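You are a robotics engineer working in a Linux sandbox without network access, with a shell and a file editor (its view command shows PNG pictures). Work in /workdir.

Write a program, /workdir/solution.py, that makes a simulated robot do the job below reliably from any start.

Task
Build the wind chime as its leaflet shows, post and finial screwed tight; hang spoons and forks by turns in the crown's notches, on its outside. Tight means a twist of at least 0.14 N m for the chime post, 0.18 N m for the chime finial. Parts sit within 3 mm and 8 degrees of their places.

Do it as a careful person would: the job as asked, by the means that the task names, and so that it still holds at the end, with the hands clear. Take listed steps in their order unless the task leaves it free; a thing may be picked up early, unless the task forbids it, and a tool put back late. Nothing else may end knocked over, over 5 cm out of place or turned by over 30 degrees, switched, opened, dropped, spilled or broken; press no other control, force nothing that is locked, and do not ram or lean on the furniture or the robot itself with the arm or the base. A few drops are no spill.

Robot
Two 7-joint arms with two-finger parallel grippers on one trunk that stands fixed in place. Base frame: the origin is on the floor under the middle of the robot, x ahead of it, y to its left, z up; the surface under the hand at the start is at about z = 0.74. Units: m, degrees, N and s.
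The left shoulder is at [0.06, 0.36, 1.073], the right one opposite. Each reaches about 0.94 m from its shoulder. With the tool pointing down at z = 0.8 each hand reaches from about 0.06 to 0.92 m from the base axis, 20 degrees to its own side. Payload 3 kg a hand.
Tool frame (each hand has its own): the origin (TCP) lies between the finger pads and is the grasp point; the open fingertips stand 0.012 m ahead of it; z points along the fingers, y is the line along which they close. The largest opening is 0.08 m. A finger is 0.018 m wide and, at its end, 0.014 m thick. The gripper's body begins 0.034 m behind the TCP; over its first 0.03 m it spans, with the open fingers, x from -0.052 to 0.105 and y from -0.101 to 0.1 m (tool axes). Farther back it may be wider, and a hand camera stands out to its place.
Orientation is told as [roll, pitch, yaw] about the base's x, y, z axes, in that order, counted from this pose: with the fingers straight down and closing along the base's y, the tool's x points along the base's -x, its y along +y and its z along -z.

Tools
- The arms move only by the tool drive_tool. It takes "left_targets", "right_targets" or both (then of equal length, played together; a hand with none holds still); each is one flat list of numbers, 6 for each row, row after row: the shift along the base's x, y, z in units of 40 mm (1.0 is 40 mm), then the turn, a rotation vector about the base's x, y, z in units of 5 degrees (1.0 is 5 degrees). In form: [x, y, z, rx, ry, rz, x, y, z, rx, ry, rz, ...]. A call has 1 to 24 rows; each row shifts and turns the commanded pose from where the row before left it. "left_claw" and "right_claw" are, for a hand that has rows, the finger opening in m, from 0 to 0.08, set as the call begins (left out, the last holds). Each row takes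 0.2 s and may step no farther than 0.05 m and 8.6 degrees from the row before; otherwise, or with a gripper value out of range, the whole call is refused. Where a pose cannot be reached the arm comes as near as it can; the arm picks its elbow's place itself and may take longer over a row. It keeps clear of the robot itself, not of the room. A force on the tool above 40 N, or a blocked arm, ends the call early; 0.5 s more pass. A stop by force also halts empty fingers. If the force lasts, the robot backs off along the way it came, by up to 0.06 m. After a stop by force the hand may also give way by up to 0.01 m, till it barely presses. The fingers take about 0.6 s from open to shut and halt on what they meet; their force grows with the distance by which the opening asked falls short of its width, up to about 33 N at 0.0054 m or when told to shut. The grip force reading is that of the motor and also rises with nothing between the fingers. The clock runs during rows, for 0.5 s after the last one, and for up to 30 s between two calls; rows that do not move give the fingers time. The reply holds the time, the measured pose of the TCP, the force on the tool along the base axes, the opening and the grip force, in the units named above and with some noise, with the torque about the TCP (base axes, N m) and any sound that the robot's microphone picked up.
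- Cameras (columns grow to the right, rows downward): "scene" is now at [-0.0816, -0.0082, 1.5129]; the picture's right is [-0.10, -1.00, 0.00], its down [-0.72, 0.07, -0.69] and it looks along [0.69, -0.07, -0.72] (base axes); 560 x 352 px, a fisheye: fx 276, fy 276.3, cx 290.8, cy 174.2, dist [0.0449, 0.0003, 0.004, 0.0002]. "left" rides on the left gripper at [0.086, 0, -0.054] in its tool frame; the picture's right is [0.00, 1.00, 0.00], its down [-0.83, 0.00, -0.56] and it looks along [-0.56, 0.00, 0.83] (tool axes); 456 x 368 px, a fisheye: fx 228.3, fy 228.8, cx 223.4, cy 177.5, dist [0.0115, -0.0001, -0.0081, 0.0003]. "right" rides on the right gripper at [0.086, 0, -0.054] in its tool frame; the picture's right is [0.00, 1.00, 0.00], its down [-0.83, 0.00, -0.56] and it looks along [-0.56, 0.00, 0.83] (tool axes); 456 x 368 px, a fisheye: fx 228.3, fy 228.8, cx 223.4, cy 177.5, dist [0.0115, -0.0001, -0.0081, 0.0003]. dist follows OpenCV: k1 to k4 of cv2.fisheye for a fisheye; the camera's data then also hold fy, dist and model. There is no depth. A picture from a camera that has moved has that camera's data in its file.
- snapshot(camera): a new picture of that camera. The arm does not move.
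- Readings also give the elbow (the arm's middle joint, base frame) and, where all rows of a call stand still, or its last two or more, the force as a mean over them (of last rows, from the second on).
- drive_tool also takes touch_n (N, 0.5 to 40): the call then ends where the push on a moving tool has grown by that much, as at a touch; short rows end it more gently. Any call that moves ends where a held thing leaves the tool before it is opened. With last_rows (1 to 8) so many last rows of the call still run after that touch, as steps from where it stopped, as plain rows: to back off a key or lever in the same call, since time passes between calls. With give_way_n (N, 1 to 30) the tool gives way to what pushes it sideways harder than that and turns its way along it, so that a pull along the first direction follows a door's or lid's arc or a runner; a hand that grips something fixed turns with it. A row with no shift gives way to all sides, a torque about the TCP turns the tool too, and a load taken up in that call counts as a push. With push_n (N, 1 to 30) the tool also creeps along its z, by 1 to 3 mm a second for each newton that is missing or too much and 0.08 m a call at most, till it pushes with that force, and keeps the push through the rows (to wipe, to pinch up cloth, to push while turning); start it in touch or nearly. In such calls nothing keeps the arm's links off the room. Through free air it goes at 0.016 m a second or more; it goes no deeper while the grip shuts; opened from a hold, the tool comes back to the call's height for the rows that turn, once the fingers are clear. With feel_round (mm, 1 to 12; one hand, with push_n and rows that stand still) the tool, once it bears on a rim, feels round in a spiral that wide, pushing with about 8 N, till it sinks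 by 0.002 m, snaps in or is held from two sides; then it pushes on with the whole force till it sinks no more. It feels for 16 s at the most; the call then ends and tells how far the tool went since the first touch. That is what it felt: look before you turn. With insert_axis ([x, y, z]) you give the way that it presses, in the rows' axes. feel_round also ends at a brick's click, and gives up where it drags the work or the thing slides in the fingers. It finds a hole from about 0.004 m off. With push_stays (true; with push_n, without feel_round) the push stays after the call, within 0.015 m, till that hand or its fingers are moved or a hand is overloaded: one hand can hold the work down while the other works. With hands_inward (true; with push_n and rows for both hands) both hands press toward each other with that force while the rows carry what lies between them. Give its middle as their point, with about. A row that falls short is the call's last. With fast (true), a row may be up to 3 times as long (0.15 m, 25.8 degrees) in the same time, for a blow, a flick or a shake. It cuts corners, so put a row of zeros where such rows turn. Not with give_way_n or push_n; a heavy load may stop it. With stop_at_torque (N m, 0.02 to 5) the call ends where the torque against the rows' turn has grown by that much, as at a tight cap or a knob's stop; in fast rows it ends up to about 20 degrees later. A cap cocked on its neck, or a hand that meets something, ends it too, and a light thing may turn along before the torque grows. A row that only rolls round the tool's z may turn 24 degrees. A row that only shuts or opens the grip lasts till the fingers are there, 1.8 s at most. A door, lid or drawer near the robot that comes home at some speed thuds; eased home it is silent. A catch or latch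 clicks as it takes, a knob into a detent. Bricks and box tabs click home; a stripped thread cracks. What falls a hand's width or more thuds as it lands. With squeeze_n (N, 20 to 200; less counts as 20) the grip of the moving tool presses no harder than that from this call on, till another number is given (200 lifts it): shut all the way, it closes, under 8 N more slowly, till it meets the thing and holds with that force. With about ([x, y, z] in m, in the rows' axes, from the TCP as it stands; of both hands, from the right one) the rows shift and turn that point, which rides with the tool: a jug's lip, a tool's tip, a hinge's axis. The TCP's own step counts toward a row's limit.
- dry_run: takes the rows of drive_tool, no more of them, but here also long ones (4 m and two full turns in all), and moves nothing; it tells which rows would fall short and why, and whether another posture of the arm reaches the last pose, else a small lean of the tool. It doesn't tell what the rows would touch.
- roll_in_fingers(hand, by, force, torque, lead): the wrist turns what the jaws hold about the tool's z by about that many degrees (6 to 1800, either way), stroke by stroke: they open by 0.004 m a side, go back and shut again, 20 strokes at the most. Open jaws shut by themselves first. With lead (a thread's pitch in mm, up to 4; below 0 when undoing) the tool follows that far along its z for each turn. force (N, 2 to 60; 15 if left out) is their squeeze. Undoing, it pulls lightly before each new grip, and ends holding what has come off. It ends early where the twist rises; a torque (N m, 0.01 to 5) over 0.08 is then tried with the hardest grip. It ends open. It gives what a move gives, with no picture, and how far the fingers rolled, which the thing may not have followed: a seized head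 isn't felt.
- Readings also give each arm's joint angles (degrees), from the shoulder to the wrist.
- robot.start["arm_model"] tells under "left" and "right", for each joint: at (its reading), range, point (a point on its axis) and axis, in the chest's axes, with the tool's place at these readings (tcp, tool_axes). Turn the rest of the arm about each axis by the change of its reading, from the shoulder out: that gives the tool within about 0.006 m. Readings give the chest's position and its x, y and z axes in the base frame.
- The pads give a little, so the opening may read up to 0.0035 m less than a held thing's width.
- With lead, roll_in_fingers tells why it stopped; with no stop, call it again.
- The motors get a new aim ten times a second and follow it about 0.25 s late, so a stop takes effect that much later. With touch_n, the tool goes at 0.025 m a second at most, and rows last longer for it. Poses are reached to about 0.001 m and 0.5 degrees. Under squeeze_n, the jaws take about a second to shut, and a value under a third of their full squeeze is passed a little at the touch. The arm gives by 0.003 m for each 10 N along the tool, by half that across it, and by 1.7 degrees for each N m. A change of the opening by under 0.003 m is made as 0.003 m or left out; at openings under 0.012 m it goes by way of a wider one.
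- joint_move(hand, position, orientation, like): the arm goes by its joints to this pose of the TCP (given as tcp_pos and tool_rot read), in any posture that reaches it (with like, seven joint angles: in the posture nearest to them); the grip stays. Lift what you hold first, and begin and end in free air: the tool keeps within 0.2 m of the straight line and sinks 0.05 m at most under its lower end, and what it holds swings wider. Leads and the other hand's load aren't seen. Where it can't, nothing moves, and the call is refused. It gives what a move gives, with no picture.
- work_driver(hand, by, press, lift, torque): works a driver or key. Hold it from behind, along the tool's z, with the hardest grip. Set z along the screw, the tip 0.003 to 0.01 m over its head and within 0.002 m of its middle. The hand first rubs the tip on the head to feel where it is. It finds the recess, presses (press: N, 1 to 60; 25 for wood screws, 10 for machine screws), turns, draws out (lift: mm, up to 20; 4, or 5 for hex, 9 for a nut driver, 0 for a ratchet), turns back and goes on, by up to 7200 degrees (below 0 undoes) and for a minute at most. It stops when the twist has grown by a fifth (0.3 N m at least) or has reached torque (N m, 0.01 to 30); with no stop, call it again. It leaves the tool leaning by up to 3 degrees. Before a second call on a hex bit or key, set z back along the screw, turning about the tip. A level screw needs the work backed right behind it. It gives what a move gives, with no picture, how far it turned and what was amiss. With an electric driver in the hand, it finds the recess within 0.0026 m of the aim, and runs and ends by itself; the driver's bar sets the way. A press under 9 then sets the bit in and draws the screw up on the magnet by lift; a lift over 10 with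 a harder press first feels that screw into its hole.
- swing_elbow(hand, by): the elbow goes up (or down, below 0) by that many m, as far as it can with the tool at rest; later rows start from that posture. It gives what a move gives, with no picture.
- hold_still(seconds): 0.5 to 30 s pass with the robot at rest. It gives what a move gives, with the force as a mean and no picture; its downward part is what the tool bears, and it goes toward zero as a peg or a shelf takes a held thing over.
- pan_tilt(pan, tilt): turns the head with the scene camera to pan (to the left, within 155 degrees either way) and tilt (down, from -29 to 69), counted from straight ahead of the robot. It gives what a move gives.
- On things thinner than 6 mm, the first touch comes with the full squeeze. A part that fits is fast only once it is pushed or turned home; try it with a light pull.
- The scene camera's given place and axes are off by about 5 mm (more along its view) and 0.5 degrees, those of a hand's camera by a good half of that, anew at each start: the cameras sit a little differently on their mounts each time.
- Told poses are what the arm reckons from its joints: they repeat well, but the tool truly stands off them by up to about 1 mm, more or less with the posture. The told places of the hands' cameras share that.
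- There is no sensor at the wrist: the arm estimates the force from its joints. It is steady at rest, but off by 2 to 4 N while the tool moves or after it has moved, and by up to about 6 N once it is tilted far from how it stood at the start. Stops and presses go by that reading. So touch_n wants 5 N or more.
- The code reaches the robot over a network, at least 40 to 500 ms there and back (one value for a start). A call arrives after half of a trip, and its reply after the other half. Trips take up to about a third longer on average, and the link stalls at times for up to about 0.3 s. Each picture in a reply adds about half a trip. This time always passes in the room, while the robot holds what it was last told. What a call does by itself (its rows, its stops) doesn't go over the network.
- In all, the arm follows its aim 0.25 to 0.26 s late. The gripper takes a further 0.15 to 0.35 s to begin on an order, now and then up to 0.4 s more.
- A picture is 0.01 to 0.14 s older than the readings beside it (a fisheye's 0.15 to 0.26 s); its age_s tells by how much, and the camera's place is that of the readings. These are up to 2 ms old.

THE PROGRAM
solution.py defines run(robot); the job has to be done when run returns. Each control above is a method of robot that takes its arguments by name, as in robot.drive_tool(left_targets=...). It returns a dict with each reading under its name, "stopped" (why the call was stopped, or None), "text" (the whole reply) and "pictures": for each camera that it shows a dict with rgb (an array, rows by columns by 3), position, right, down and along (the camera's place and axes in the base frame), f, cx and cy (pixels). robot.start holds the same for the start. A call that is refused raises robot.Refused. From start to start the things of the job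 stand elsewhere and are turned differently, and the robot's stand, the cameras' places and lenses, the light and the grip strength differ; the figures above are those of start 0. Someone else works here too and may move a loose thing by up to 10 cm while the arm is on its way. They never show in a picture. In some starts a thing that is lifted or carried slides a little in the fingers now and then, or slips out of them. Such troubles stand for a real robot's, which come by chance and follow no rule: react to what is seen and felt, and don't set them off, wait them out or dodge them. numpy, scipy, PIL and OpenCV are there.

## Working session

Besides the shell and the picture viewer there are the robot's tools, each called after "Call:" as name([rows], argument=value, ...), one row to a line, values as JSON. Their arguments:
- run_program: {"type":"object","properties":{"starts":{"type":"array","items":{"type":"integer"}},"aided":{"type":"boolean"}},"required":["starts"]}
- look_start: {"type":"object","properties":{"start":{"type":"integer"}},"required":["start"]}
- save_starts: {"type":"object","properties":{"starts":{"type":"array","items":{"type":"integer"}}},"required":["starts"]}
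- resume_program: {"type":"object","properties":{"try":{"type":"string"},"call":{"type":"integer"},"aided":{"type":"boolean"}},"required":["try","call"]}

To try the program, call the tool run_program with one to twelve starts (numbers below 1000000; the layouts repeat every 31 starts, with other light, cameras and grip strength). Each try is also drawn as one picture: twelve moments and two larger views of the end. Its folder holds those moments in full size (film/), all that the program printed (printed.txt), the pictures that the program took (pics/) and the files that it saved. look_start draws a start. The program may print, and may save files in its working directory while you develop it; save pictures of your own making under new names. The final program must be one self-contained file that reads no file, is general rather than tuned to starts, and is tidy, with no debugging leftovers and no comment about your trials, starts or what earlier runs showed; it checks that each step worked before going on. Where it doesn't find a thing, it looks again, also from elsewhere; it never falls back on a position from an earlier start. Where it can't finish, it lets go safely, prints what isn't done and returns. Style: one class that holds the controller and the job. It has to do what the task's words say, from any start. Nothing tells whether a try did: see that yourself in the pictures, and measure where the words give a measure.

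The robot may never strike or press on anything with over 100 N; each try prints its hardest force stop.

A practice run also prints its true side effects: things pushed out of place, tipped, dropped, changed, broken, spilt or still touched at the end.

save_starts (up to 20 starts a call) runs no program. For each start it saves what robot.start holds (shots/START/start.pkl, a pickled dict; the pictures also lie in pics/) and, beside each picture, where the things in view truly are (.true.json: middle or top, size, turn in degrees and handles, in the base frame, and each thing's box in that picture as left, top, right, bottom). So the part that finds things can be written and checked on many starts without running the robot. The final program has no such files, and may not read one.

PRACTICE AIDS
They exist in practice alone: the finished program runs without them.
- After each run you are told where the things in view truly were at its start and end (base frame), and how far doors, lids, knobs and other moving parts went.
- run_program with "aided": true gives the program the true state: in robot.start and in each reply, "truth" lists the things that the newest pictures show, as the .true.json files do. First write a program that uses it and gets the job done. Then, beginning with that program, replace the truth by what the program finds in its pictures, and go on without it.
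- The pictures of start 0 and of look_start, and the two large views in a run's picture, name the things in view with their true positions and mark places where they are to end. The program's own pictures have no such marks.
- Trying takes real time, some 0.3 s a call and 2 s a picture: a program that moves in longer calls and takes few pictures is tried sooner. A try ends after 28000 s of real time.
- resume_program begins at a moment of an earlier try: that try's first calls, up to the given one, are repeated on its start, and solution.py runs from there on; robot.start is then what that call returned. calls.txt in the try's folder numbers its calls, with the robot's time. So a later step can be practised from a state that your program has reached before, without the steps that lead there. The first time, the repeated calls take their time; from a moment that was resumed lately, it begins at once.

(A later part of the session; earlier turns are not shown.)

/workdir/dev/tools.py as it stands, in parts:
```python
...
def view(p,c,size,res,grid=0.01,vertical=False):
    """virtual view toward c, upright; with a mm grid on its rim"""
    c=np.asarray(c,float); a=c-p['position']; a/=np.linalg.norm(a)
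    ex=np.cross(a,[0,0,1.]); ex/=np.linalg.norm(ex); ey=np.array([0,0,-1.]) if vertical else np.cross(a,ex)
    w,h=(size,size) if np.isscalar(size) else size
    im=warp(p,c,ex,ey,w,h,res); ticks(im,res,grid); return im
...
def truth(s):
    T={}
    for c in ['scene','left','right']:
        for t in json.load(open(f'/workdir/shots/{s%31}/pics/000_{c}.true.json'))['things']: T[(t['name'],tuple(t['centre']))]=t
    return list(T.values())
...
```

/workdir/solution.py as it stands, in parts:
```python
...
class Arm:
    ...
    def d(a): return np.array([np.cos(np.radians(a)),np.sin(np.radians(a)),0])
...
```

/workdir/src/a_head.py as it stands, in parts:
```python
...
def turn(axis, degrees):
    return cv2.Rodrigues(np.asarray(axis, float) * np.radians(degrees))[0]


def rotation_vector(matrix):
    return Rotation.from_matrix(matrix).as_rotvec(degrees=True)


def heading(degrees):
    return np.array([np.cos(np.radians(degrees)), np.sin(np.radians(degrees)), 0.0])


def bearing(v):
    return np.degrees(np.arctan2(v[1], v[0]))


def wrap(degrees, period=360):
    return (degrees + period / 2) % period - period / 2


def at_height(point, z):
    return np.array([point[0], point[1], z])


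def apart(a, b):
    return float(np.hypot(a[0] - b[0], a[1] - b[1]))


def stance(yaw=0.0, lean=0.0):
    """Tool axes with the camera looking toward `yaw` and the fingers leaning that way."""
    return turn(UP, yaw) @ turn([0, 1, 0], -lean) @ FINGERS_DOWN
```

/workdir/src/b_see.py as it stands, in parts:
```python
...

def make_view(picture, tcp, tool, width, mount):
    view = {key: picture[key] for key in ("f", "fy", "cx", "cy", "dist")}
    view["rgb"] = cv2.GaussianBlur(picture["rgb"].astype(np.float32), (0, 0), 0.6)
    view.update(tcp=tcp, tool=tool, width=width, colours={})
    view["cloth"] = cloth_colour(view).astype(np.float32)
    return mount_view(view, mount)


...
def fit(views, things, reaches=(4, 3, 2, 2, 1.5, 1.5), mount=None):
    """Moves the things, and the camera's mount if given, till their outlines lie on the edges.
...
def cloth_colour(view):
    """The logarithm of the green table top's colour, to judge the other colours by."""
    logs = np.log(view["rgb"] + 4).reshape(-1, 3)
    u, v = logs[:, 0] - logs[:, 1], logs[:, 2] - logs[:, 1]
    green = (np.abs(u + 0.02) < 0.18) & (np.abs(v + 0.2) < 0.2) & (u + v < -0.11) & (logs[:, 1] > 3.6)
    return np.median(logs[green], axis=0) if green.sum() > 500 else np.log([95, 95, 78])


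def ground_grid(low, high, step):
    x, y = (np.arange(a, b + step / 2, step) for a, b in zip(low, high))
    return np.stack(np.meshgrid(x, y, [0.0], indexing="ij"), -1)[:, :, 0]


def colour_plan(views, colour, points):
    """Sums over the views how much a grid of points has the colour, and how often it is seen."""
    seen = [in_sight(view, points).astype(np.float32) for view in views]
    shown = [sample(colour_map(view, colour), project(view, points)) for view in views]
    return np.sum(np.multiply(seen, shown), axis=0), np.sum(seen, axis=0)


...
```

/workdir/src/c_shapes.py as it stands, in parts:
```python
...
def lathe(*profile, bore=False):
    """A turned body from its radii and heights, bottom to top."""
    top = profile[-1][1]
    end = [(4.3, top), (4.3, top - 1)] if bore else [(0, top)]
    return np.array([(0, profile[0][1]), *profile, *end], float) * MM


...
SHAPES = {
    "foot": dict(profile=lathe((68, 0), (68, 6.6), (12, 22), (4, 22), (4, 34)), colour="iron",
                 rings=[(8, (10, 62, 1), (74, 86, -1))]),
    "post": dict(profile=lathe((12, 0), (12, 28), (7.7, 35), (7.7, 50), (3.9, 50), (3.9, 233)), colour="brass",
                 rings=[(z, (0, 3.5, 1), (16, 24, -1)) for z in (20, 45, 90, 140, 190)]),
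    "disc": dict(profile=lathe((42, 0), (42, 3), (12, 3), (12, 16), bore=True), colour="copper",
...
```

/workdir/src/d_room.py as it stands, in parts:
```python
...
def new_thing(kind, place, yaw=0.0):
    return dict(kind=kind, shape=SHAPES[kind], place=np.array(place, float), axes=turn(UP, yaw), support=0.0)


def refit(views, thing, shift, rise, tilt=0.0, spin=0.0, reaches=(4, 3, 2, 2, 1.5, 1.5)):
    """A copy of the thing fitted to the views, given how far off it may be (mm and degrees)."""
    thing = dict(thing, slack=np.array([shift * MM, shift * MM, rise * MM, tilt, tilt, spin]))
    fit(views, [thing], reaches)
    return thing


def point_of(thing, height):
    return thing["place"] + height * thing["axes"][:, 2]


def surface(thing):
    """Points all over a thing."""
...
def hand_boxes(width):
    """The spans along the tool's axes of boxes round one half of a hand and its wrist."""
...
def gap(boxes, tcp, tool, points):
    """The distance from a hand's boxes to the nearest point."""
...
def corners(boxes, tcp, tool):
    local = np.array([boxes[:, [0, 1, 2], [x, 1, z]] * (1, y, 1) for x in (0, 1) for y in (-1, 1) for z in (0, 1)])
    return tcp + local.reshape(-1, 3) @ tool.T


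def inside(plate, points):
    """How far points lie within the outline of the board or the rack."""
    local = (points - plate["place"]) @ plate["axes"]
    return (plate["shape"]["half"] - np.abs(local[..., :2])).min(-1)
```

View /workdir/tmp/a.png

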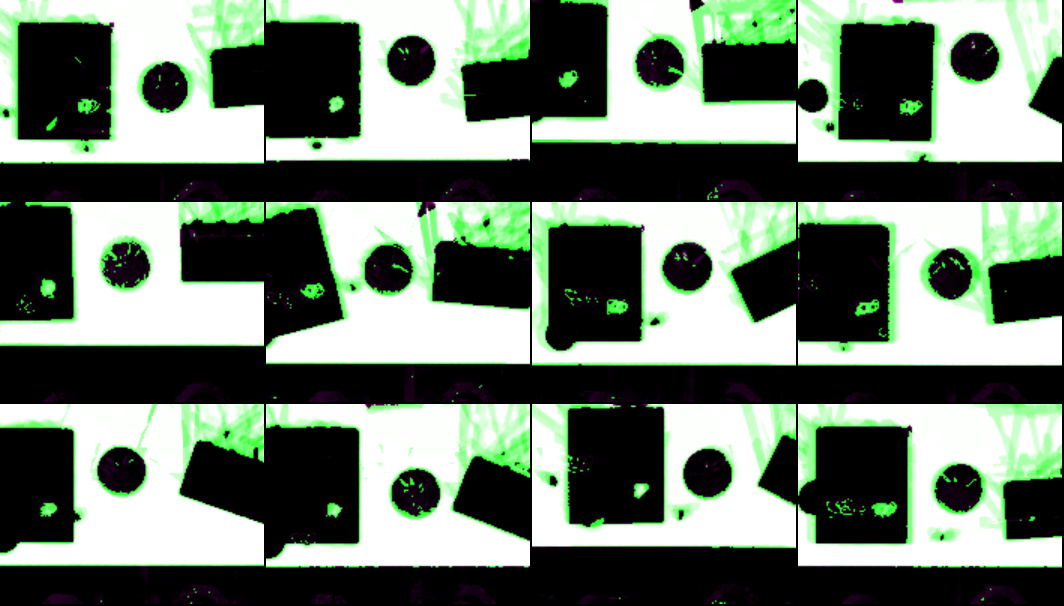

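```bash
cd /workdir/dev && cat > t9.py <<'E'
from v import *
for s in range(31):
    tr=T.truth(s); g=lambda n:[t for t in tr if n in t['name']]
    f=g('fork'); sp=g('spoon'); R=np.array([0.06,-0.36])
    print(s,'foot',[t['centre'][:2] for t in g('foot')],'crown',[t['centre'][:2] for t in g('crown')],'rackyaw',[int(wrap(t['yaw']+90,180)) for t in (sp+f)[:1]],'spoon',[max(sp,key=lambda t:t['centre'][1])['centre'][:2]] if sp else None,'forkdist',np.round(sorted(apart(t['centre'],R) for t in f),2))
E
python t9.py
```

```text
0 foot [[0.718, -0.135]] crown [[0.8, 0.09]] rackyaw [5] spoon [[0.702, -0.295]] forkdist [0.73 0.73 0.74 0.75]
1 foot [[0.782, -0.082]] crown [[0.8, 0.14]] rackyaw [6] spoon [[0.66, -0.266]] forkdist [0.69 0.69 0.69 0.71]
2 foot [[0.774, -0.035]] crown [[0.85, 0.19]] rackyaw [2] spoon [[0.709, -0.187]] forkdist [0.73 0.74 0.74 0.74]
3 foot [[0.794, -0.169]] crown [[0.795, 0.025]] rackyaw [-28] spoon [[0.683, -0.36]] forkdist [0.64 0.65 0.67 0.68]
4 foot [[0.781, -0.027]] crown [[0.853, 0.199]] rackyaw [0] spoon [[0.774, -0.214]] forkdist [0.8 0.8 0.8 0.8]
5 foot [[0.763, -0.027]] crown [[0.827, 0.222]] rackyaw [-5] spoon [[0.715, -0.178]] forkdist [0.72 0.72 0.73 0.75]
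6 foot [[0.772, -0.114]] crown [[0.8, 0.09]] rackyaw [26] spoon [[0.675, -0.307]] forkdist [0.7  0.72 0.75 0.77]
7 foot [[0.757, -0.097]] crown [[0.8, 0.14]] rackyaw [7] spoon [[0.667, -0.238]] forkdist [0.7  0.7  0.7  0.71]
8 foot [[0.771, -0.024]] crown [[0.8, 0.19]] rackyaw [-19] spoon [[0.733, -0.225]] forkdist [0.69 0.7  0.72 0.74]
9 foot [[0.712, -0.096]] crown [[0.8, 0.14]] rackyaw [-22] spoon [[0.69, -0.239]] forkdist [0.64 0.65 0.67 0.7 ]
10 foot [[0.761, -0.163]] crown [[0.85, 0.04]] rackyaw [-27] spoon [[0.748, -0.343]] forkdist [0.7  0.71 0.73 0.75]
11 foot [[0.725, -0.126]] crown [[0.8, 0.09]] rackyaw [4] spoon [[0.628, -0.285]] forkdist [0.65 0.65 0.66 0.67]
12 foot [[0.705, 0.035]] crown [[0.8, 0.24]] rackyaw [24] spoon [[0.592, -0.148]] forkdist [0.66 0.66 0.67 0.69]
13 foot [[0.819, 0.028]] crown [[0.8, 0.24]] rackyaw [14] spoon [[0.63, -0.141]] forkdist [0.69 0.69 0.69 0.69]
14 foot [[0.79, -0.039]] crown [[0.844, 0.2]] rackyaw [7] spoon [[0.744, -0.204]] forkdist [0.78 0.78 0.78 0.79]
15 foot [[0.748, -0.039]] crown [[0.797, 0.183]] rackyaw [-23] spoon [[0.678, -0.187]] forkdist [0.62 0.64 0.66 0.69]
16 foot [[0.758, -0.068]] crown [[0.8, 0.14]] rackyaw [0] spoon [[0.656, -0.261]] forkdist [0.68 0.68 0.68 0.68]
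17 foot [[0.783, -0.143]] crown [[0.8, 0.09]] rackyaw [-24] spoon [[0.749, -0.281]] forkdist [0.7  0.71 0.73 0.75]
18 foot [[0.837, 0.034]] crown [[0.8, 0.24]] rackyaw [-12] spoon [[0.713, -0.134]] forkdist [0.69 0.71 0.73 0.75]
19 foot [[0.747, -0.058]] crown [[0.85, 0.14]] rackyaw [-7] spoon [[0.793, -0.241]] forkdist [0.79 0.8  0.8  0.81]
20 foot [[0.838, -0.066]] crown [[0.8, 0.14]] rackyaw [10] spoon [[0.626, -0.209]] forkdist [0.66 0.66 0.67 0.68]
21 foot [[0.733, -0.013]] crown [[0.809, 0.211]] rackyaw [-1] spoon [[0.69, -0.144]] forkdist [0.71 0.71 0.72 0.73]
22 foot [[0.752, -0.071]] crown [[0.804, 0.135]] rackyaw [17] spoon [[0.688, -0.299]] forkdist [0.71 0.73 0.75 0.77]
23 foot [[0.695, -0.183]] crown [[0.8, 0.04]] rackyaw [-11] spoon [[0.712, -0.338]] forkdist [0.71 0.72 0.72 0.73]
24 foot [[0.788, -0.085]] crown [[0.85, 0.14]] rackyaw [16] spoon [[0.671, -0.266]] forkdist [0.7  0.71 0.73 0.74]
25 foot [[0.824, -0.085]] crown [[0.8, 0.14]] rackyaw [-1] spoon [[0.663, -0.264]] forkdist [0.68 0.68 0.69 0.69]
26 foot [[0.827, -0.117]] crown [[0.8, 0.09]] rackyaw [-14] spoon [[0.695, -0.305]] forkdist [0.68 0.69 0.69 0.71]
27 foot [[0.754, -0.06]] crown [[0.8, 0.14]] rackyaw [-25] spoon [[0.698, -0.265]] forkdist [0.64 0.66 0.68 0.7 ]
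28 foot [[0.739, -0.074]] crown [[0.803, 0.151]] rackyaw [-9] spoon [[0.691, -0.246]] forkdist [0.68 0.69 0.7  0.71]
29 foot [[0.831, -0.165]] crown [[0.8, 0.04]] rackyaw [-22] spoon [[0.768, -0.311]] forkdist [0.73 0.74 0.75 0.77]
30 foot [[0.8, -0.095]] crown [[0.8, 0.14]] rackyaw [-19] spoon [[0.689, -0.25]] forkdist [0.65 0.66 0.68 0.7 ]
```

```bash
cd /workdir && python - <<'E'
s=open('src/b_see.py').read()
s=s.replace('''def make_view(picture, tcp, tool, width, mount):''','''def make_view(picture, tcp, tool, width, mount, cloth=None):''')
s=s.replace('''    view["cloth"] = cloth_colour(view).astype(np.float32)
''','''    view["cloth"] = cloth_colour(view).astype(np.float32) if cloth is None else cloth
''')
open('src/b_see.py','w').write(s)
s=open('src/c_shapes.py').read()
s+='''
# Height of the grasp point over a thing's base, and the thing's width there.
GRIPS = {"foot": (36, 8), "post": (215, 7.8), "disc": (19, 24), "tube": (68, 16), "bead": (14, 23.5),
         "crown": (18.5, 23.5), "dome": (28, 20), "finial": (15, 26), "spoon": (-2, 14), "fork": (-2, 14)}
# What goes on the post, with the height of its base over the foot's.
STACK = {"disc": 72, "tube": 88, "bead 1": 158, "crown": 178, "bead 2": 196, "dome": 216}
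STUD_TOP, POST_BASE, POST_TOP = 0.034, 0.022, 0.255
'''
open('src/c_shapes.py','w').write(s)
E
cat > src/e_robot.py <<'E'


# ---------------------------------------------------------------- the controller

SIDE = {"left": 1, "right": -1}
SURVEY = {"left": [(0.50, 0.33, 1.02, 0, 0), (0.50, 0.10, 1.0, 0, 0), (0.62, 0.2, 1.04, 0, -25)],
          "right": [(0.48, -0.2, 1.0, 0, 0), (0.64, -0.36, 1.04, 0, -25), (0.48, -0.42, 1.0, 0, 0)]}
WORK_AREA = (0.48, -0.6), (0.97, 0.55)


class WindChime:
    def __init__(self, robot):
        self.robot = robot
        self.reading = robot.start
        self.shoulder, self.mount, self.cloth = {}, {}, {}
        for hand in SIDE:
            picture, (tcp, tool) = robot.start["pictures"][hand], self.pose(hand)
            axes = np.array([picture[key] for key in ("right", "down", "along")]) @ tool
            self.mount[hand] = [(picture["position"] - tcp) @ tool, Rotation.from_matrix(axes).as_matrix()]
            self.shoulder[hand] = np.add(robot.start["chest position"], robot.start["arm_model"][hand]["point"][1])
        self.things = {}  # by name, in the base frame
        self.held = {}  # by hand, in the tool frame
        self.built = []  # the names of what sits on the foot

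    # ------------------------------------------------------------ moving

    def pose(self, hand):
        tool = Rotation.from_euler("xyz", self.reading[hand + "_tool_rot"], degrees=True).as_matrix()
        return np.array(self.reading[hand + "_tcp_pos"]), tool @ FINGERS_DOWN

    def outward(self, hand, place):
        return bearing(place - self.shoulder[hand])

    def attitude(self, hand):
        """The hand's yaw, counted on as far as its wrist is wound, and its lean."""
        tcp, tool = self.pose(hand)
        wound = self.outward(hand, tcp) + SIDE[hand] * self.reading[hand + "_joint angles"][6]
        yaw = wound + wrap(bearing(tool[:, 1]) - 90 - wound)
        return np.array([yaw, np.degrees(np.arctan2(tool[:, 2] @ heading(yaw), -tool[2, 2]))])

    def width(self, hand):
        return self.reading[hand + "_width"]

    def drive(self, hand, rows, width=None, **options):
        """Plays rows of shifts (m) and turns (degrees); tells whether they ran to their end."""
        rows = np.array(rows) / [0.04, 0.04, 0.04, 5, 5, 5]
        if width is not None:
            options[hand + "_claw"] = width
        for first in range(0, len(rows), 24):
            options[hand + "_targets"] = rows[first:first + 24].ravel().tolist()
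            self.reading = self.robot.drive_tool(**options)
            if self.reading["stopped"]:
                return False
        return True

    def shift(self, hand, by, pace=0.01, **options):
        count = int(np.linalg.norm(by) / pace) + 1
        return self.drive(hand, [[*np.divide(by, count), 0, 0, 0]] * count + [[0] * 6], **options)

    def move(self, hand, place, attitude=None, point=np.zeros(3), pace=0.04, spin=7.0, **options):
        """Takes a point of the tool straight to a place while the hand turns to a yaw and lean."""
        (tcp, tool), first = self.pose(hand), self.attitude(hand)
        last = first if attitude is None else np.array(attitude, float)
        slant, start = rotation_vector(tool @ stance(*first).T), tcp + tool @ point
        degrees = np.linalg.norm(last - first) + np.linalg.norm(slant)
        count = int(max(np.linalg.norm(place - start) / pace, degrees / spin)) + 1
        rows = []
        for share in np.linspace(0, 1, count + 1)[1:]:
            next_tool = turn(slant, 1 - share) @ stance(*(first + share * (last - first)))
            next_tcp = start + share * (place - start) - next_tool @ point
            rows.append([*(next_tcp - tcp), *rotation_vector(next_tool @ tool.T)])
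            tcp, tool = next_tcp, next_tool
        return self.drive(hand, rows + [[0] * 6], **options)

    def settle(self, hand, place, attitude=None, point=np.zeros(3), **options):
        """Like move, and then takes out what the arm fell short."""
        for _ in range(4):
            if not self.move(hand, place, attitude, point, **options):
                return False
            tcp, tool = self.pose(hand)
            if np.linalg.norm(tcp + tool @ point - place) < 0.25 * MM:
                break
        return np.linalg.norm(tcp + tool @ point - place) < 2 * MM

    def fingers(self, hand, width):
        self.drive(hand, [[0] * 6] * 5, width)

    def rest(self, hand, seconds=1.0):
        """Waits; gives the force and torque on the tool."""
        self.reading = self.robot.hold_still(seconds=seconds)
        return np.array(self.reading[hand + "_wrist_force"]), np.array(self.reading[hand + "_ft_torque"])

    # ------------------------------------------------------------ keeping clear

    def reaches(self, hand, place, tool):
        flange = place - 0.207 * tool[:, 2] - self.shoulder[hand]
        along = flange @ tool[:, 2]
        return np.hypot(np.sqrt(flange @ flange - along ** 2) - 0.088, along) < 0.703

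    def floor(self, points):
        """The height of the board or the table under points."""
        on_board = inside(self.things["board"], points) > -0.001 if "board" in self.things else 0
        return TABLE + 0.008 * on_board

    def obstacles(self, ignore=()):
        clouds = [surface(thing) - 0.003 * UP * (name == "board")
                  for name, thing in self.things.items() if name not in ignore]
        return np.vstack(clouds + [np.zeros((1, 3))])

    def boxes(self, hand, width=None):
        boxes = hand_boxes(max(self.width(hand), width or 0))
        if hand in self.held:
            points = surface(self.held[hand])
            boxes = np.vstack([boxes, [np.stack([points.min(0), points.max(0)], 1)]])
        return boxes

    def room(self, boxes, tcp, tool, points):
        ends = corners(boxes, tcp, tool)
        return gap(boxes, tcp, tool, points) if (ends[:, 2] > self.floor(ends) + 0.0005).all() else 0.0

    def best_attitude(self, hand, places, width, options, ignore=()):
        """Of the (yaw, lean) options, the one with most room at the places and above them."""
        boxes, points, best = self.boxes(hand, width), self.obstacles(ignore), (0.002, None)
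        for yaw, lean in options:
            tool, wound = stance(yaw, lean), yaw - self.outward(hand, places[0])
            cost = 1e-5 * abs(wound) + 1e-4 * abs(lean)
            if -115 < -SIDE[hand] * wound < 205 and all(self.reaches(hand, place, tool) for place in places):
                room = min(self.room(boxes, place + rise * UP, tool, points)
                           for place in places for rise in (0, 0.02, 0.05, 0.09, 0.14))
                if room > 0.003 and min(room, 0.014) + 0.005 - cost > best[0]:
                    best = min(room, 0.014) + 0.005 - cost, (yaw, lean)
        return best[1]

    def all_round(self, hand, place, leans):
        return [(self.outward(hand, place) + SIDE[hand] * a, lean) for a in range(-190, 101, 10) for lean in leans]

    def travel(self, hand, place, attitude, width=None):
        """Goes to a pose, as high on the way as it takes to keep clear of all things."""
        tcp, first = self.pose(hand)[0], self.attitude(hand)
        boxes, points = self.boxes(hand, width), self.obstacles()
        count = int(max(apart(tcp, place) / 0.02, np.abs(attitude - first).max() / 8)) + 2
        path = list(zip(np.linspace(tcp, place, count), np.linspace(first, attitude, count)))
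        level = max(tcp[2], place[2])
        while level < 1.25 and not all(self.room(boxes, at_height(p, level), stance(*a), points) > 0.015
                                       for p, a in path):
            level += 0.015
        legs = [(at_height(tcp, level), first)] * (level > tcp[2] + 0.003) + [(at_height(place, level), attitude)]
        for goal, turned in legs + [(place, attitude)] * (level > place[2]):
            if not self.move(hand, goal, turned, width=width):
                return False
        return np.linalg.norm(self.pose(hand)[0] - place) < 0.005

    def hover(self, hand, place, attitude, width=None):
        """Goes as near to a pose as it is free and within reach."""
        boxes, points, tool = self.boxes(hand, width), self.obstacles(), stance(*attitude)
        place = np.array(place, float)
        for _ in range(100):
            if not self.reaches(hand, place, tool):
                place -= 0.01 * heading(self.outward(hand, place))
            elif self.room(boxes, place, tool, points) < 0.015:
                place += 0.01 * UP
            else:
                break
        return self.travel(hand, place, attitude, width)

    def park(self, hand):
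        self.travel(hand, np.array([0.42, 0.45 * SIDE[hand], 1.05]), (0, 0))

    # ------------------------------------------------------------ seeing

    def look(self, hand):
        picture = self.robot.snapshot(camera=hand)["pictures"][hand]
        return make_view(picture, *self.pose(hand), self.width(hand), self.mount[hand], self.cloth.get(hand))

    def overview(self, hand):
        views = []
        for x, y, z, yaw, lean in SURVEY[hand]:
            self.hover(hand, (x, y, z), (yaw, lean))
            views.append(self.look(hand))
        self.cloth.setdefault(hand, np.median([view["cloth"] for view in views], axis=0))
        return views

    def identify(self, views, name, low, high):
        """Looks for a thing between two corners, where no other is known; tells whether it is there."""
        kind, best = name.split()[0], (0.55, None)
        finder = plate_candidates if kind in ("board", "rack") else round_candidates
        others = [t for other, t in self.things.items() if other != name and "profile" in t["shape"]]
        for place, yaw, score in finder(views, SHAPES[kind], low, high, 5):
            if any(apart(place, t["place"]) < t["shape"]["profile"][:, 0].max() + 0.008 for t in others):
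                continue
            if finder is round_candidates:
                place = at_height(place, self.floor(place))
            for guess in guesses(kind, place, yaw):
                thing = refit(views, guess, 6, 2, *looseness(kind), reaches=(5, 4, 3, 2, 2))
                merit = thing["support"] + 0.5 * score
                print("   cand", name, place.round(3), round(float(score), 2), round(thing["support"], 2))  # DEV
                if merit > best[0]:
                    best = merit, thing
        if best[1]:
            self.things[name] = best[1]
        return best[1] is not None

    def search(self, hand, name):
        """Finds a thing anew: first round where it was, then all over the table."""
        if name in self.things:
            middle, views = self.things[name]["place"], []
            yaw = self.outward(hand, middle)
            for aside in (-0.06, 0.06):
                self.hover(hand, at_height(middle, 0.97) - 0.06 * heading(yaw) + aside * heading(yaw + 90), (yaw, 0))
                views.append(self.look(hand))
            if self.identify(views, name, middle[:2] - 0.14, middle[:2] + 0.14):
                return
        for eye in sorted(SIDE, key=lambda other: other != hand):
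            if eye != hand:
                self.park(hand)
            found = self.identify(self.overview(eye), name, *WORK_AREA)
            if eye != hand:
                self.park(eye)
            if found:
                return
        raise RuntimeError(f"the {name} is not to be found")

    def calibrate(self, hand, views, names):
        """Finds how the hand's camera truly sits, from things seen with the hand turned variously."""
        things = [self.things[name] for name in names if name in self.things]
        for thing in things:
            tilt, spin = looseness(thing["kind"])
            thing["slack"] = np.array([0.006, 0.006, 0.002, tilt, tilt, spin])
        fit(views, things, (6, 5, 4, 3, 3, 2, 2, 1.5), self.mount[hand])
        print("mount", hand, (self.mount[hand][0] * 1000).round(2), [round(t["support"], 2) for t in things])  # DEV

    def survey(self):
        for hand in SIDE:
            self.move(hand, at_height(self.pose(hand)[0], 1.08), width=0.08)
        self.park("right")
        self.views = {}
        for hand, names in (("left", ["board", "crown", "disc", "foot", "tube", "bead 1", "bead 2", "post",
                                      "dome", "finial"]), ("right", ["rack"])):
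            views = self.overview(hand)
            for name in names:
                low, high = WORK_AREA
                if name in ("board", "rack"):
                    low, high = ((low[0], -0.1), high) if name == "board" else (low, (high[0], -0.1))
                self.identify(views, name, low, high)
            for yaw, y in ((-60, 0.34), (60, 0.05)) if hand == "left" else ((60, -0.4), (-60, -0.12)):
                self.hover(hand, (0.66, y, 1.04), (yaw, 0))
                views.append(self.look(hand))
            self.calibrate(hand, views, ["foot", "crown", "disc", "dome", "tube"] if hand == "left" else ["foot", "rack"])
            self.views[hand] = views
            self.park(hand)
            for name in names:
                if name not in self.things:
                    self.search(hand, name)
                    self.park(hand)
E
cat >> src/d_room.py <<'E'


def looseness(kind):
    """How many degrees a loose thing's tilt and heading may be off from what was last seen."""
    return {"disc": (4, 0), "dome": (2, 0), "crown": (1, 6), "finial": (8, 15), "board": (0, 3), "rack": (0, 3),
            "post": (0.5, 0), "spoon": (2, 2), "fork": (2, 2)}.get(kind, (0, 0))


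def guesses(kind, place, yaw):
    """The ways a thing may rest at a place."""
    if kind == "crown":
        return [new_thing(kind, place, a) for a in (0, 15, 30)]
    if kind == "rack":
        return [new_thing(kind, place, wrap(yaw, 180))]
    things = [new_thing(kind, place, yaw)]
    if kind == "finial":
        for a in range(0, 360, 45):
            things.append(dict(things[0], place=place + 0.013 * (UP - heading(a)), axes=turn(heading(a + 90), 90)))
    return things
E
cat > src/f_job.py <<'E'

    # ------------------------------------------------------------ taking hold

    def in_hand(self, hand):
        """The held thing in the base frame."""
        (tcp, tool), thing = self.pose(hand), self.held[hand]
        return dict(thing, place=tcp + tool @ thing["place"], axes=tool @ thing["axes"])

    def note_held(self, hand, thing):
        tcp, tool = self.pose(hand)
        self.held[hand] = dict(thing, place=(thing["place"] - tcp) @ tool, axes=tool.T @ thing["axes"])

    def holds(self, hand, kind):
        return abs(self.width(hand) + 0.0005 - GRIPS[kind][1] * MM) < 0.003

    def close_in(self, hand, name, attitude, opening):
        """Brings the open fingers round a thing, watching it; tells whether they got there."""
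        thing = self.things[name]
        height, loose = GRIPS[thing["kind"]][0] * MM, looseness(thing["kind"])
        self.hover(hand, point_of(thing, height) + 0.075 * UP, attitude, 0.08)
        views = []
        for rise, reaches in ((0.03, (6, 5, 4, 3, 2, 2)), (0, (4, 3, 2, 2, 1.5, 1.5))):
            views.append(self.look(hand))
            thing = refit(views, thing, 3, 0.7, *loose, reaches=reaches)
            print("  close", name, thing["place"].round(4), thing["axes"][:, 2].round(3), round(thing["support"], 2))  # DEV
            if thing["support"] < 0.4:
                return False
            self.things[name] = thing
            options = dict(pace=0.005, touch_n=7) if rise == 0 else {}
            if not self.move(hand, point_of(thing, height) + rise * UP, attitude, width=opening, **options):
                self.shift(hand, 0.04 * UP)
                return False
        views.append(self.look(hand))
        thing = refit(views, thing, 1, 0.7, *loose, reaches=(2, 1.5, 1.5))
        print("  close", name, thing["place"].round(4), thing["axes"][:, 2].round(3), round(thing["support"], 2))  # DEV
        self.things[name] = thing
        self.settle(hand, point_of(thing, height), attitude, pace=0.002)
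        return True

    def grasp(self, hand, name, choose):
        """Shuts the fingers on a thing; `choose` gives the hand's attitude for a grasp point."""
        kind = name.split()[0]
        opening = GRIPS[kind][1] * MM + 0.016
        for _ in range(4):
            attitude = choose(point_of(self.things[name], GRIPS[kind][0] * MM), opening)
            if attitude is not None and self.close_in(hand, name, attitude, opening):
                self.fingers(hand, 0)
                if self.holds(hand, kind):
                    self.note_held(hand, self.things.pop(name))
                    held = self.held[hand]
                    held["place"][1] -= point_of(held, GRIPS[kind][0] * MM)[1]
                    held["name"] = name
                    return
                self.fingers(hand, opening)
                self.shift(hand, 0.04 * UP)
            self.search(hand, name)
        raise RuntimeError(f"the {name} could not be grasped")

    def release(self, hand):
        thing = self.in_hand(hand)
        self.fingers(hand, self.width(hand) + 0.014)
        self.things[self.held.pop(hand)["name"]] = thing

    # ------------------------------------------------------------ the foot

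    def building_spot(self):
        """A free place on the table that both hands reach all round, and that the foot can slide to."""
        step, foot = 0.004, self.things["foot"]["place"]
        grid = ground_grid((0.42, -0.4), (0.96, 0.3), step) + TABLE * UP
        cloth, seen = colour_plan(self.views["left"] + self.views["right"], "cloth", grid)
        free = (cloth > 0.3 * seen) | (np.linalg.norm(grid - foot, axis=-1) < 0.078)
        free |= np.linalg.norm(grid - self.things["finial"]["place"], axis=-1) < 0.035
        free &= (inside(self.things["board"], grid) < 0) & (inside(self.things["rack"], grid) < 0)
        free = ndimage.distance_transform_edt(ndimage.median_filter(free, 3)) * step - 0.07
        way = np.linspace(foot, grid, 12)[2:]
        way = ndimage.map_coordinates(free, np.moveaxis((way - grid[0, 0])[..., :2] / step, -1, 0), order=1).min(0)
        left, right = (np.linalg.norm((grid - self.shoulder[hand])[..., :2], axis=-1) for hand in SIDE)
        rack = self.things["rack"]
        beside_rack = np.linalg.norm(grid - rack["place"] - rack["axes"] @ (-0.04, 0.195, 0), axis=-1)
        margins = [2 * free, 6 * way, 0.775 - left, 0.7 - right, 0.5 * (beside_rack - 0.08),
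                   0.5 * (-inside(rack, grid) - 0.09)]
        merit = np.min(margins, axis=0)
        index = np.unravel_index(merit.argmax(), merit.shape)
        print("spot", grid[index], np.array([m[index] for m in margins]).round(3))  # DEV
        return grid[index]

    def place_foot(self):
        """Slides the foot by its stud to where it can be built on."""
        spot, height = self.building_spot(), GRIPS["foot"][0] * MM

        def choose(place, opening):
            way = np.linspace(place, at_height(spot, place[2]), 4)
            return self.best_attitude(hand, way, opening, self.all_round(hand, place, (0, 10, 20, 26)), ["foot", "finial"])

        for _ in range(3):
            if apart(self.things["foot"]["place"], spot) < 0.006:
                break
            hand = "right"
            if choose(point_of(self.things["foot"], height), 0.024) is None:
                hand = "left"
            self.grasp(hand, "foot", choose)
            self.shift(hand, at_height(spot - self.in_hand(hand)["place"], 0), pace=0.008)
            self.release(hand)
            self.shift(hand, 0.07 * UP, pace=0.03)
            self.things["foot"] = refit([self.look(hand)], self.things["foot"], 5, 0.3)
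            if self.things["foot"]["support"] < 0.4:
                self.search(hand, "foot")
            if hand == "left":
                self.park(hand)
        for hand in ("right", "left"):
            foot, views = self.things["foot"]["place"], []
            for wound, lean, back in ((-70, 0, 0), (0, 0, 0), (70, 0, 0), (0, 30, 0.05)):
                yaw = self.outward(hand, foot) + wound
                self.hover(hand, foot + 0.085 * UP - back * heading(yaw), (yaw, lean), 0.08)
                views.append(self.look(hand))
            self.calibrate(hand, views, ["foot"])
            if hand == "right":
                self.park(hand)

    # ------------------------------------------------------------ threading

    def sight_tip(self, attitude, height, length):
        """Looks at the stud or the post's tip from two sides, with the next part in the hand."""
        for _ in range(3):
            foot, views = self.things["foot"], []
            tip = dict(foot, shape=SHAPES["foot"]) if not self.built else new_thing("post", point_of(foot, POST_BASE))
            if self.built:
                tip["shape"] = dict(profile=lathe((3.9, 233 - length / MM), (3.9, 233)))
            base = stance(*attitude) @ self.held["left"]["place"]
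            for aside in (0.055, -0.055):
                self.hover("left", point_of(foot, height + 0.025) - base + aside * heading(attitude[0] + 90), attitude)
                views.append(self.look("left"))
            tip["behind"] = []
            tip = refit(views, tip, 3, 1, reaches=(5, 4, 3, 2, 1.5, 1.5))
            print("  tip", tip["place"].round(4), round(tip["support"], 2))  # DEV
            if tip["support"] > 0.35:
                return point_of(tip, height - POST_BASE * bool(self.built))
            self.search("left", "foot")
        raise RuntimeError("the chime is not to be seen")

    def check_held(self):
        """Measures how the part lies in the left hand."""
        before = self.in_hand("left")
        thing = refit([self.look("left")], before, 2, 0.3, 1.5, looseness(before["kind"])[1], reaches=(3, 2, 2, 1.5, 1.5))
        old = self.held["left"]
        self.note_held("left", thing)
        new = self.held["left"]
        print("  held", (old["place"] * 1000).round(2), (new["place"] * 1000).round(2), old["axes"][:, 2].round(3), new["axes"][:, 2].round(3), round(thing["support"], 2))  # DEV

    def upright(self, yaw):
        """The attitude at which the part in the left hand stands upright."""
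        axis = self.held["left"]["axes"][:, 2]
        return yaw, np.degrees(np.arctan2(-axis[0], -axis[2]))

    def thread(self, tip, attitude, depth):
        """Lowers the held part's bore over a tip, feeling for it round about; tells whether it went on."""
        base, ahead, aside = self.held["left"]["place"], heading(attitude[0]), heading(attitude[0] + 90)
        self.move("left", tip + 0.02 * UP, attitude, base, pace=0.02)
        for x, y in PECKS:
            aim = tip + MM * (x * ahead + y * aside)
            self.settle("left", aim + 0.003 * UP, attitude, base, pace=0.006)
            self.shift("left", -(depth + 0.003) * UP, pace=0.001, touch_n=5)
            sunk = tip[2] - self.in_hand("left")["place"][2]
            print("  peck", x, y, round(sunk * 1000, 1), self.reading["left_wrist_force"], bool(self.reading["stopped"]))  # DEV
            if not self.holds("left", self.held["left"]["kind"]):
                return False
            if sunk > depth - 0.002:
                return True
            self.shift("left", (sunk + 0.003) * UP)
        return False

    def take_part(self, name, height):
        """Lifts a part with the left hand, leaning so that it also reaches over the chime."""
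        kind = name.split()[0]
        over = point_of(self.things["foot"], height + 0.025 + GRIPS[kind][0] * MM)
        yaw = self.outward("left", over)
        leans = [lean for lean in (0, 8, 16, 24, 28) if self.reaches("left", over, stance(yaw, lean))]
        self.grasp("left", name, lambda place, opening: self.best_attitude(
            "left", [place], opening, self.all_round("left", place, leans), [name]))
        self.shift("left", 0.03 * UP)
        self.check_held()
        return yaw

    def fit_post(self):
        yaw = self.take_part("post", STUD_TOP)
        tip = self.sight_tip(self.upright(yaw), STUD_TOP, 0)
        self.check_held()
        if not self.thread(tip, self.upright(yaw), 0.007):
            raise RuntimeError("the post does not go on the stud")
        self.release("left")
        self.built.append("post")
        self.shift("left", 0.04 * UP)
        foot = self.things["foot"]
        foot["place"] = at_height(tip, foot["place"][2])
        self.move("left", point_of(foot, POST_TOP + 0.025), (yaw, 0))
        self.settle("left", point_of(foot, POST_TOP - 0.012), (yaw, 0), pace=0.01)
        self.reading = self.robot.roll_in_fingers(hand="left", by=1260, force=15, lead=1.25)
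        self.shift("left", 0.05 * UP)
        self.things["post"] = new_thing("post", point_of(foot, POST_BASE))

    def tighten_post(self):
        hand, foot = "left", self.things["foot"]
        socket, point = point_of(foot, 0.053), np.array([0, 0, 0.004])
        first, last = -145, -185
        self.hover(hand, socket + 0.11 * heading(first) + 0.3 * UP, (first, 0), 0.05)
        self.move(hand, socket + 0.09 * heading(first) + 0.15 * UP, (first, -72))
        self.move(hand, socket + 0.06 * heading(first) + 0.02 * UP, (first, -72))
        self.look(hand)
        for _ in range(3):
            self.settle(hand, socket, (first, -72), point, pace=0.005, touch_n=7)
            self.look(hand)
            self.fingers(hand, 0)
            self.move(hand, socket, (last, -72), point, spin=2)
            before = self.rest(hand)
            self.fingers(hand, 0.04)
            after = self.rest(hand)
            print("twist", before, after)  # DEV
            if before[1][2] - after[1][2] > 0.17:
                break
        self.move(hand, socket + 0.07 * heading(last) + 0.03 * UP, (last, -72))
        self.move(hand, socket + 0.1 * heading(last) + 0.2 * UP, (last, -72))
        self.move(hand, socket + 0.11 * heading(first) + 0.3 * UP, (first, 0))

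    def stack_part(self, name):
        kind, seat = name.split()[0], STACK[name] * MM
        yaw = self.take_part(name, POST_TOP)
        tip = self.sight_tip(self.upright(yaw), POST_TOP, min(POST_TOP - seat, 0.06))
        self.check_held()
        attitude = self.upright(yaw)
        if not self.thread(tip, attitude, 0.007):
            raise RuntimeError(f"the {name} does not go on the post")
        foot = self.things["foot"]
        foot["place"] = at_height(tip, foot["place"][2])
        base = self.in_hand("left")["place"][2]
        drop = base - (tip[2] - POST_TOP + seat) - 0.002
        way = min(drop, self.pose("left")[0][2] - tip[2] + 0.029)
        self.shift("left", -way * UP, pace=0.004, touch_n=8)
        if drop - way > 0.06:
            pivot = np.array([0, 0, 0.007 if kind == "disc" else 0.005])
            tcp, tool = self.pose("left")
            self.move("left", tcp + tool @ pivot, (yaw, 62), pivot, spin=3)
            self.look("left")
            self.shift("left", -(drop - way - 0.03) * UP, pace=0.005, touch_n=8)
            self.look("left")
            self.release("left")
            self.shift("left", -0.07 * heading(yaw) + 0.03 * UP)
        else:
            self.release("left")
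            self.shift("left", (tip[2] + 0.03 - self.pose("left")[0][2]) * UP)
        self.things[name] = dict(self.things[name], place=point_of(foot, seat), axes=np.eye(3))
        self.built.append(name)
        self.look("left")

    def run(self):
        self.survey()
        self.place_foot()
        self.fit_post()
        self.tighten_post()
        for name in STACK:
            self.stack_part(name)
        self.park("left")


def run(robot):
    WindChime(robot).run()
E
cat >> src/c_shapes.py <<'E'
# Where a bore is tried on a tip, in mm ahead of and beside where the tip was seen.
PECKS = [(0, 0), (0.7, 0), (-0.7, 0), (0, 0.7), (0, -0.7), (1.4, 0), (-1.4, 0), (0.7, 0.7), (-0.7, -0.7),
         (0.7, -0.7), (-0.7, 0.7)]
E
cat > dev/debug.py <<'E'


# ======== development wrapper
import pickle as _pk, time as _tm, traceback as _tb
np.set_printoptions(precision=4, suppress=True, linewidth=200)
_LOG = dict(views=[], n=0, depth=0, stage='')
def _fmt(a):
    if isinstance(a, np.ndarray): return str(a.round(4).tolist())
    if isinstance(a, (tuple, list)): return '(' + ','.join(_fmt(x) for x in a[:6]) + ')'
    if isinstance(a, (float, np.floating)): return '%.4g' % a
    if callable(a) or isinstance(a, dict): return '.'
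    return str(a)
class _Robot:
    def __init__(s, r): s._r = r; s.start = r.start; s.Refused = r.Refused
    def __getattr__(s, n):
        def f(**k):
            r = getattr(s._r, n)(**k); _LOG['n'] += 1
            h = k.get('hand') or ('left' if 'left_targets' in k else 'right' if 'right_targets' in k else None)
            if 'truth' in r and n == 'snapshot': _LOG['truth'] = r['truth']
            if n != 'snapshot':
                extra = [l for l in r['text'].split('\n') if not l.startswith(('t:', 'left_', 'right_', 'chest', 'head', 'left joints', 'right joints'))]
                if h: print('      .%d %s %s t%.0f' % (_LOG['n'], n[:5], h[0], r['t']), r[h + '_tcp_pos'], r[h + '_tool_rot'], 'F', r[h + '_wrist_force'], 'Tz', r[h + '_ft_torque'][2], 'w', r[h + '_width'], r[h + '_grip_force'], 'q7', r[h + '_joint angles'][6])
                for l in extra: print('    >>', _LOG['n'], l[:260])
            return r
        return f
def _wrap(name):
    old = getattr(WindChime, name)
    def f(self, *a, **k):
        print(' ' * _LOG['depth'] + '#%d' % _LOG['n'], name, *[_fmt(x) for x in a if not (isinstance(x, list) and x and isinstance(x[0], dict))])
        _LOG['depth'] += 1; was = _LOG['stage']; _LOG['stage'] = was + '/' + name + ''.join(' ' + x for x in a if isinstance(x, str))
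        if _LOG['depth'] == 1: _pk.dump({k: v for k, v in self.__dict__.items() if k not in ('robot', 'reading', 'views')}, open('state_%d.pkl' % _LOG['n'], 'wb'))
        try: return old(self, *a, **k)
        finally: _LOG['depth'] -= 1; _LOG['stage'] = was
    setattr(WindChime, name, f)
_QUIET = 'run pose outward attitude width drive shift move settle fingers rest reaches floor obstacles boxes room best_attitude all_round travel hover look in_hand note_held holds upright identify overview attempt steps'.split()
for _n in [n for n in vars(WindChime) if not n.startswith('_') and n not in _QUIET]: _wrap(_n)
_look = WindChime.look
def _look2(self, hand):
    v = _look(self, hand)
    strip = lambda t: {k: x for k, x in t.items() if k in ('kind', 'place', 'axes', 'name')}
    _LOG['views'].append(dict(n=_LOG['n'], stage=_LOG['stage'], hand=hand, pic=_LOG['pic'], tcp=v['tcp'], tool=v['tool'], width=v['width'], mount=list(self.mount[hand]), cloth=v['cloth'],
        things={n: strip(t) for n, t in self.things.items()}, held={h: strip(t) for h, t in self.held.items()}, truth=_LOG.pop('truth', None)))
    print('      view', len(_LOG['views']) - 1)
    return v
WindChime.look = _look2
_mv = make_view
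def make_view(picture, *a):
    _LOG['pic'] = picture
    return _mv(picture, *a)
def run(robot):
    c = WindChime(_Robot(robot)); t0 = _tm.process_time()
    try: _script(c)
    except Exception: print(_tb.format_exc())
    print('END calls', _LOG['n'], 't', c.reading['t'], 'cpu %.0f' % (_tm.process_time() - t0))
    _pk.dump(_LOG['views'], open('views.pkl', 'wb'))
def _script(c): c.run()
E
cat > dev/build.sh <<'E'
#!/bin/bash
cd /workdir
if [ "$1" = final ]; then cat src/*.py | grep -v '# DEV$' > solution.py
else cat src/*.py dev/debug.py $2 > solution.py; fi
python -c "import ast;ast.parse(open('/workdir/solution.py').read())" && wc -l solution.py
E
chmod +x dev/build.sh; dev/build.sh dev
```

```text
1056 solution.py
```

Call:
run_program(starts=[7,0], aided=true)

```text
start 7: the program ran to its end; ended at 3 s after 2 calls; force stops 0; side effects: none; picture: runs/016_start7/film.png
truly, at the start (base frame, m): chime foot middle [0.757, -0.097, 0.757], turned 97.0 degrees; clapper disc middle [0.635, 0.278, 0.756], turned 57.0 degrees; copper tube middle [0.775, 0.265, 0.783], turned -90.0 degrees; chime bead middle [0.718, 0.265, 0.758], turned -90.0 degrees; copper crown middle [0.8, 0.14, 0.757], turned -90.0 degrees; chime bead middle [0.564, 0.18, 0.75], turned 32.0 degrees; chime dome middle [0.67, 0.115, 0.761], turned -90.0 degrees; chime spoon middle [0.667, -0.238, 0.831], turned -83.0 degrees; chime fork middle [0.75, -0.255, 0.831], turned -83.0 degrees; chime spoon middle [0.674, -0.291, 0.831], turned -83.0 degrees; chime fork middle [0.757, -0.309, 0.831], turned -83.0 degrees; chime spoon middle [0.68, -0.345, 0.831], turned -83.0 degrees; chime fork middle [0.763, -0.363, 0.831], turned -83.0 degrees; chime spoon middle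 [0.687, -0.398, 0.831], turned -83.0 degrees; chime fork middle [0.77, -0.416, 0.831], turned -83.0 degrees; chime post middle [0.845, 0.265, 0.864], turned -90.0 degrees
truly, at the end (base frame, m): chime foot middle [0.757, -0.097, 0.757], turned 97.0 degrees; clapper disc middle [0.635, 0.278, 0.756], turned 57.0 degrees; copper tube middle [0.775, 0.265, 0.783], turned -90.0 degrees; chime bead middle [0.718, 0.265, 0.758], turned -90.0 degrees; copper crown middle [0.8, 0.14, 0.757], turned -90.0 degrees; chime bead middle [0.564, 0.18, 0.75], turned 32.0 degrees; chime dome middle [0.67, 0.115, 0.761], turned -90.0 degrees; chime spoon middle [0.667, -0.238, 0.831], turned -83.0 degrees; chime fork middle [0.75, -0.255, 0.831], turned -83.0 degrees; chime spoon middle [0.674, -0.291, 0.831], turned -83.0 degrees; chime fork middle [0.757, -0.309, 0.831], turned -83.0 degrees; chime spoon middle [0.68, -0.345, 0.831], turned -83.0 degrees; chime fork middle [0.763, -0.363, 0.831], turned -83.0 degrees; chime spoon middle [0.687, -0.398, 0.831], turned -83.0 degrees; chime fork middle [0.77, -0.416, 0.831], turned -83.0 degrees; chime post middle [0.845, 0.265, 0.864], turned -90.0 degrees
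#0 survey
      .1 drive l t1 [0.6401, 0.2732, 1.0806] [-0.1, 0.0, -0.2] F [0.2, -0.6, 0.6] Tz 0.05 w 0.08 0.0 q7 8.5
      .2 drive r t3 [0.5229, -0.2333, 1.0798] [0.0, 0.0, 0.0] F [0.7, -2.5, 1.7] Tz 0.05 w 0.08 0.0 q7 14.1
 #2 park right
Traceback (most recent call last):
  File "solution.py", line 1052, in run
    try: _script(c)
         ~~~~~~~^^^
  File "solution.py", line 1056, in _script
    def _script(c): c.run()
                    ~~~~~^^
  File "solution.py", line 990, in run
    self.survey()
    ~~~~~~~~~~~^^
  File "solution.py", line 1032, in f
    try: return old(self, *a, **k)
                ~~~^^^^^^^^^^^^^^^
  File "solution.py", line 716, in survey
    self.park("right")
    ~~~~~~~~~^^^^^^^^^
  File "solution.py", line 1032, in f
    try: return old(self, *a, **k)
                ~~~^^^^^^^^^^^^^^^
  File "solution.py", line 648, in park
    self.travel(hand, np.array([0.42, 0.45 * SIDE[hand], 1.05]), (0, 0))
    ~~~~~~~~~~~^^^^^^^^^^^^^^^^^^^^^^^^^^^^^^^^^^^^^^^^^^^^^^^^^^^^^^^^^
  File "solution.py", line 628, in travel
    legs = [(at_height(tcp, level), first)] * (level > tcp[2] + 0.003) + [(at_height(place, level), attitude)]
           ~~~~~~~~~~~~~~~~~~~~~~~~~~~~~~~~~^~~~~~~~~~~~~~~~~~~~~~~~~~
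TypeError: can't multiply sequence by non-int of type 'numpy.bool'

END calls 2 t 2.6 cpu 0

start 0: the program ran to its end; ended at 2 s after 2 calls; force stops 0; side effects: none; picture: runs/016_start0/film.png
truly, at the start (base frame, m): chime foot middle [0.718, -0.135, 0.757], turned 70.0 degrees; clapper disc middle [0.64, 0.195, 0.756], turned -90.0 degrees; copper tube middle [0.775, 0.215, 0.783], turned -90.0 degrees; chime bead middle [0.646, 0.282, 0.75], turned -10.0 degrees; copper crown middle [0.8, 0.09, 0.757], turned -90.0 degrees; chime bead middle [0.667, 0.327, 0.75], turned 177.0 degrees; chime dome middle [0.67, 0.065, 0.761], turned -90.0 degrees; chime spoon middle [0.702, -0.295, 0.831], turned -85.0 degrees; chime fork middle [0.784, -0.316, 0.831], turned -85.0 degrees; chime spoon middle [0.707, -0.349, 0.831], turned -85.0 degrees; chime fork middle [0.789, -0.37, 0.831], turned -85.0 degrees; chime spoon middle [0.711, -0.403, 0.831], turned -85.0 degrees; chime fork middle [0.794, -0.424, 0.831], turned -85.0 degrees; chime spoon middle [0.716, -0.457, 0.831], turned -85.0 degrees; chime fork middle [0.798, -0.478, 0.831], turned -85.0 degrees; chime post middle [0.845, 0.215, 0.864], turned -90.0 degrees
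truly, at the end (base frame, m): chime foot middle [0.718, -0.135, 0.757], turned 70.0 degrees; clapper disc middle [0.64, 0.195, 0.756], turned -90.0 degrees; copper tube middle [0.775, 0.215, 0.783], turned -90.0 degrees; chime bead middle [0.646, 0.282, 0.75], turned -10.0 degrees; copper crown middle [0.8, 0.09, 0.757], turned -90.0 degrees; chime bead middle [0.667, 0.327, 0.75], turned 177.0 degrees; chime dome middle [0.67, 0.065, 0.761], turned -90.0 degrees; chime spoon middle [0.702, -0.295, 0.831], turned -85.0 degrees; chime fork middle [0.784, -0.316, 0.831], turned -85.0 degrees; chime spoon middle [0.707, -0.349, 0.831], turned -85.0 degrees; chime fork middle [0.789, -0.37, 0.831], turned -85.0 degrees; chime spoon middle [0.711, -0.403, 0.831], turned -85.0 degrees; chime fork middle [0.794, -0.424, 0.831], turned -85.0 degrees; chime spoon middle [0.716, -0.457, 0.831], turned -85.0 degrees; chime fork middle [0.798, -0.478, 0.831], turned -85.0 degrees; chime post middle [0.845, 0.215, 0.864], turned -90.0 degrees
#0 survey
      .1 drive l t1 [0.4813, 0.1846, 1.08] [0.0, 0.1, -0.1] F [-1.3, 1.1, -1.0] Tz -0.14 w 0.08 0.1 q7 20.5
      .2 drive r t2 [0.5698, -0.2929, 1.08] [0.0, 0.0, 0.0] F [0.5, -1.5, 0.5] Tz -0.11 w 0.08 0.0 q7 7.3
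 #2 park right
Traceback (most recent call last):
  File "solution.py", line 1052, in run
    try: _script(c)
         ~~~~~~~^^^
  File "solution.py", line 1056, in _script
    def _script(c): c.run()
                    ~~~~~^^
  File "solution.py", line 990, in run
    self.survey()
    ~~~~~~~~~~~^^
  File "solution.py", line 1032, in f
    try: return old(self, *a, **k)
                ~~~^^^^^^^^^^^^^^^
  File "solution.py", line 716, in survey
    self.park("right")
    ~~~~~~~~~^^^^^^^^^
  File "solution.py", line 1032, in f
    try: return old(self, *a, **k)
                ~~~^^^^^^^^^^^^^^^
  File "solution.py", line 648, in park
    self.travel(hand, np.array([0.42, 0.45 * SIDE[hand], 1.05]), (0, 0))
    ~~~~~~~~~~~^^^^^^^^^^^^^^^^^^^^^^^^^^^^^^^^^^^^^^^^^^^^^^^^^^^^^^^^^
  File "solution.py", line 628, in travel
    legs = [(at_height(tcp, level), first)] * (level > tcp[2] + 0.003) + [(at_height(place, level), attitude)]
           ~~~~~~~~~~~~~~~~~~~~~~~~~~~~~~~~~^~~~~~~~~~~~~~~~~~~~~~~~~~
TypeError: can't multiply sequence by non-int of type 'numpy.bool'

END calls 2 t 1.9 cpu 0
```

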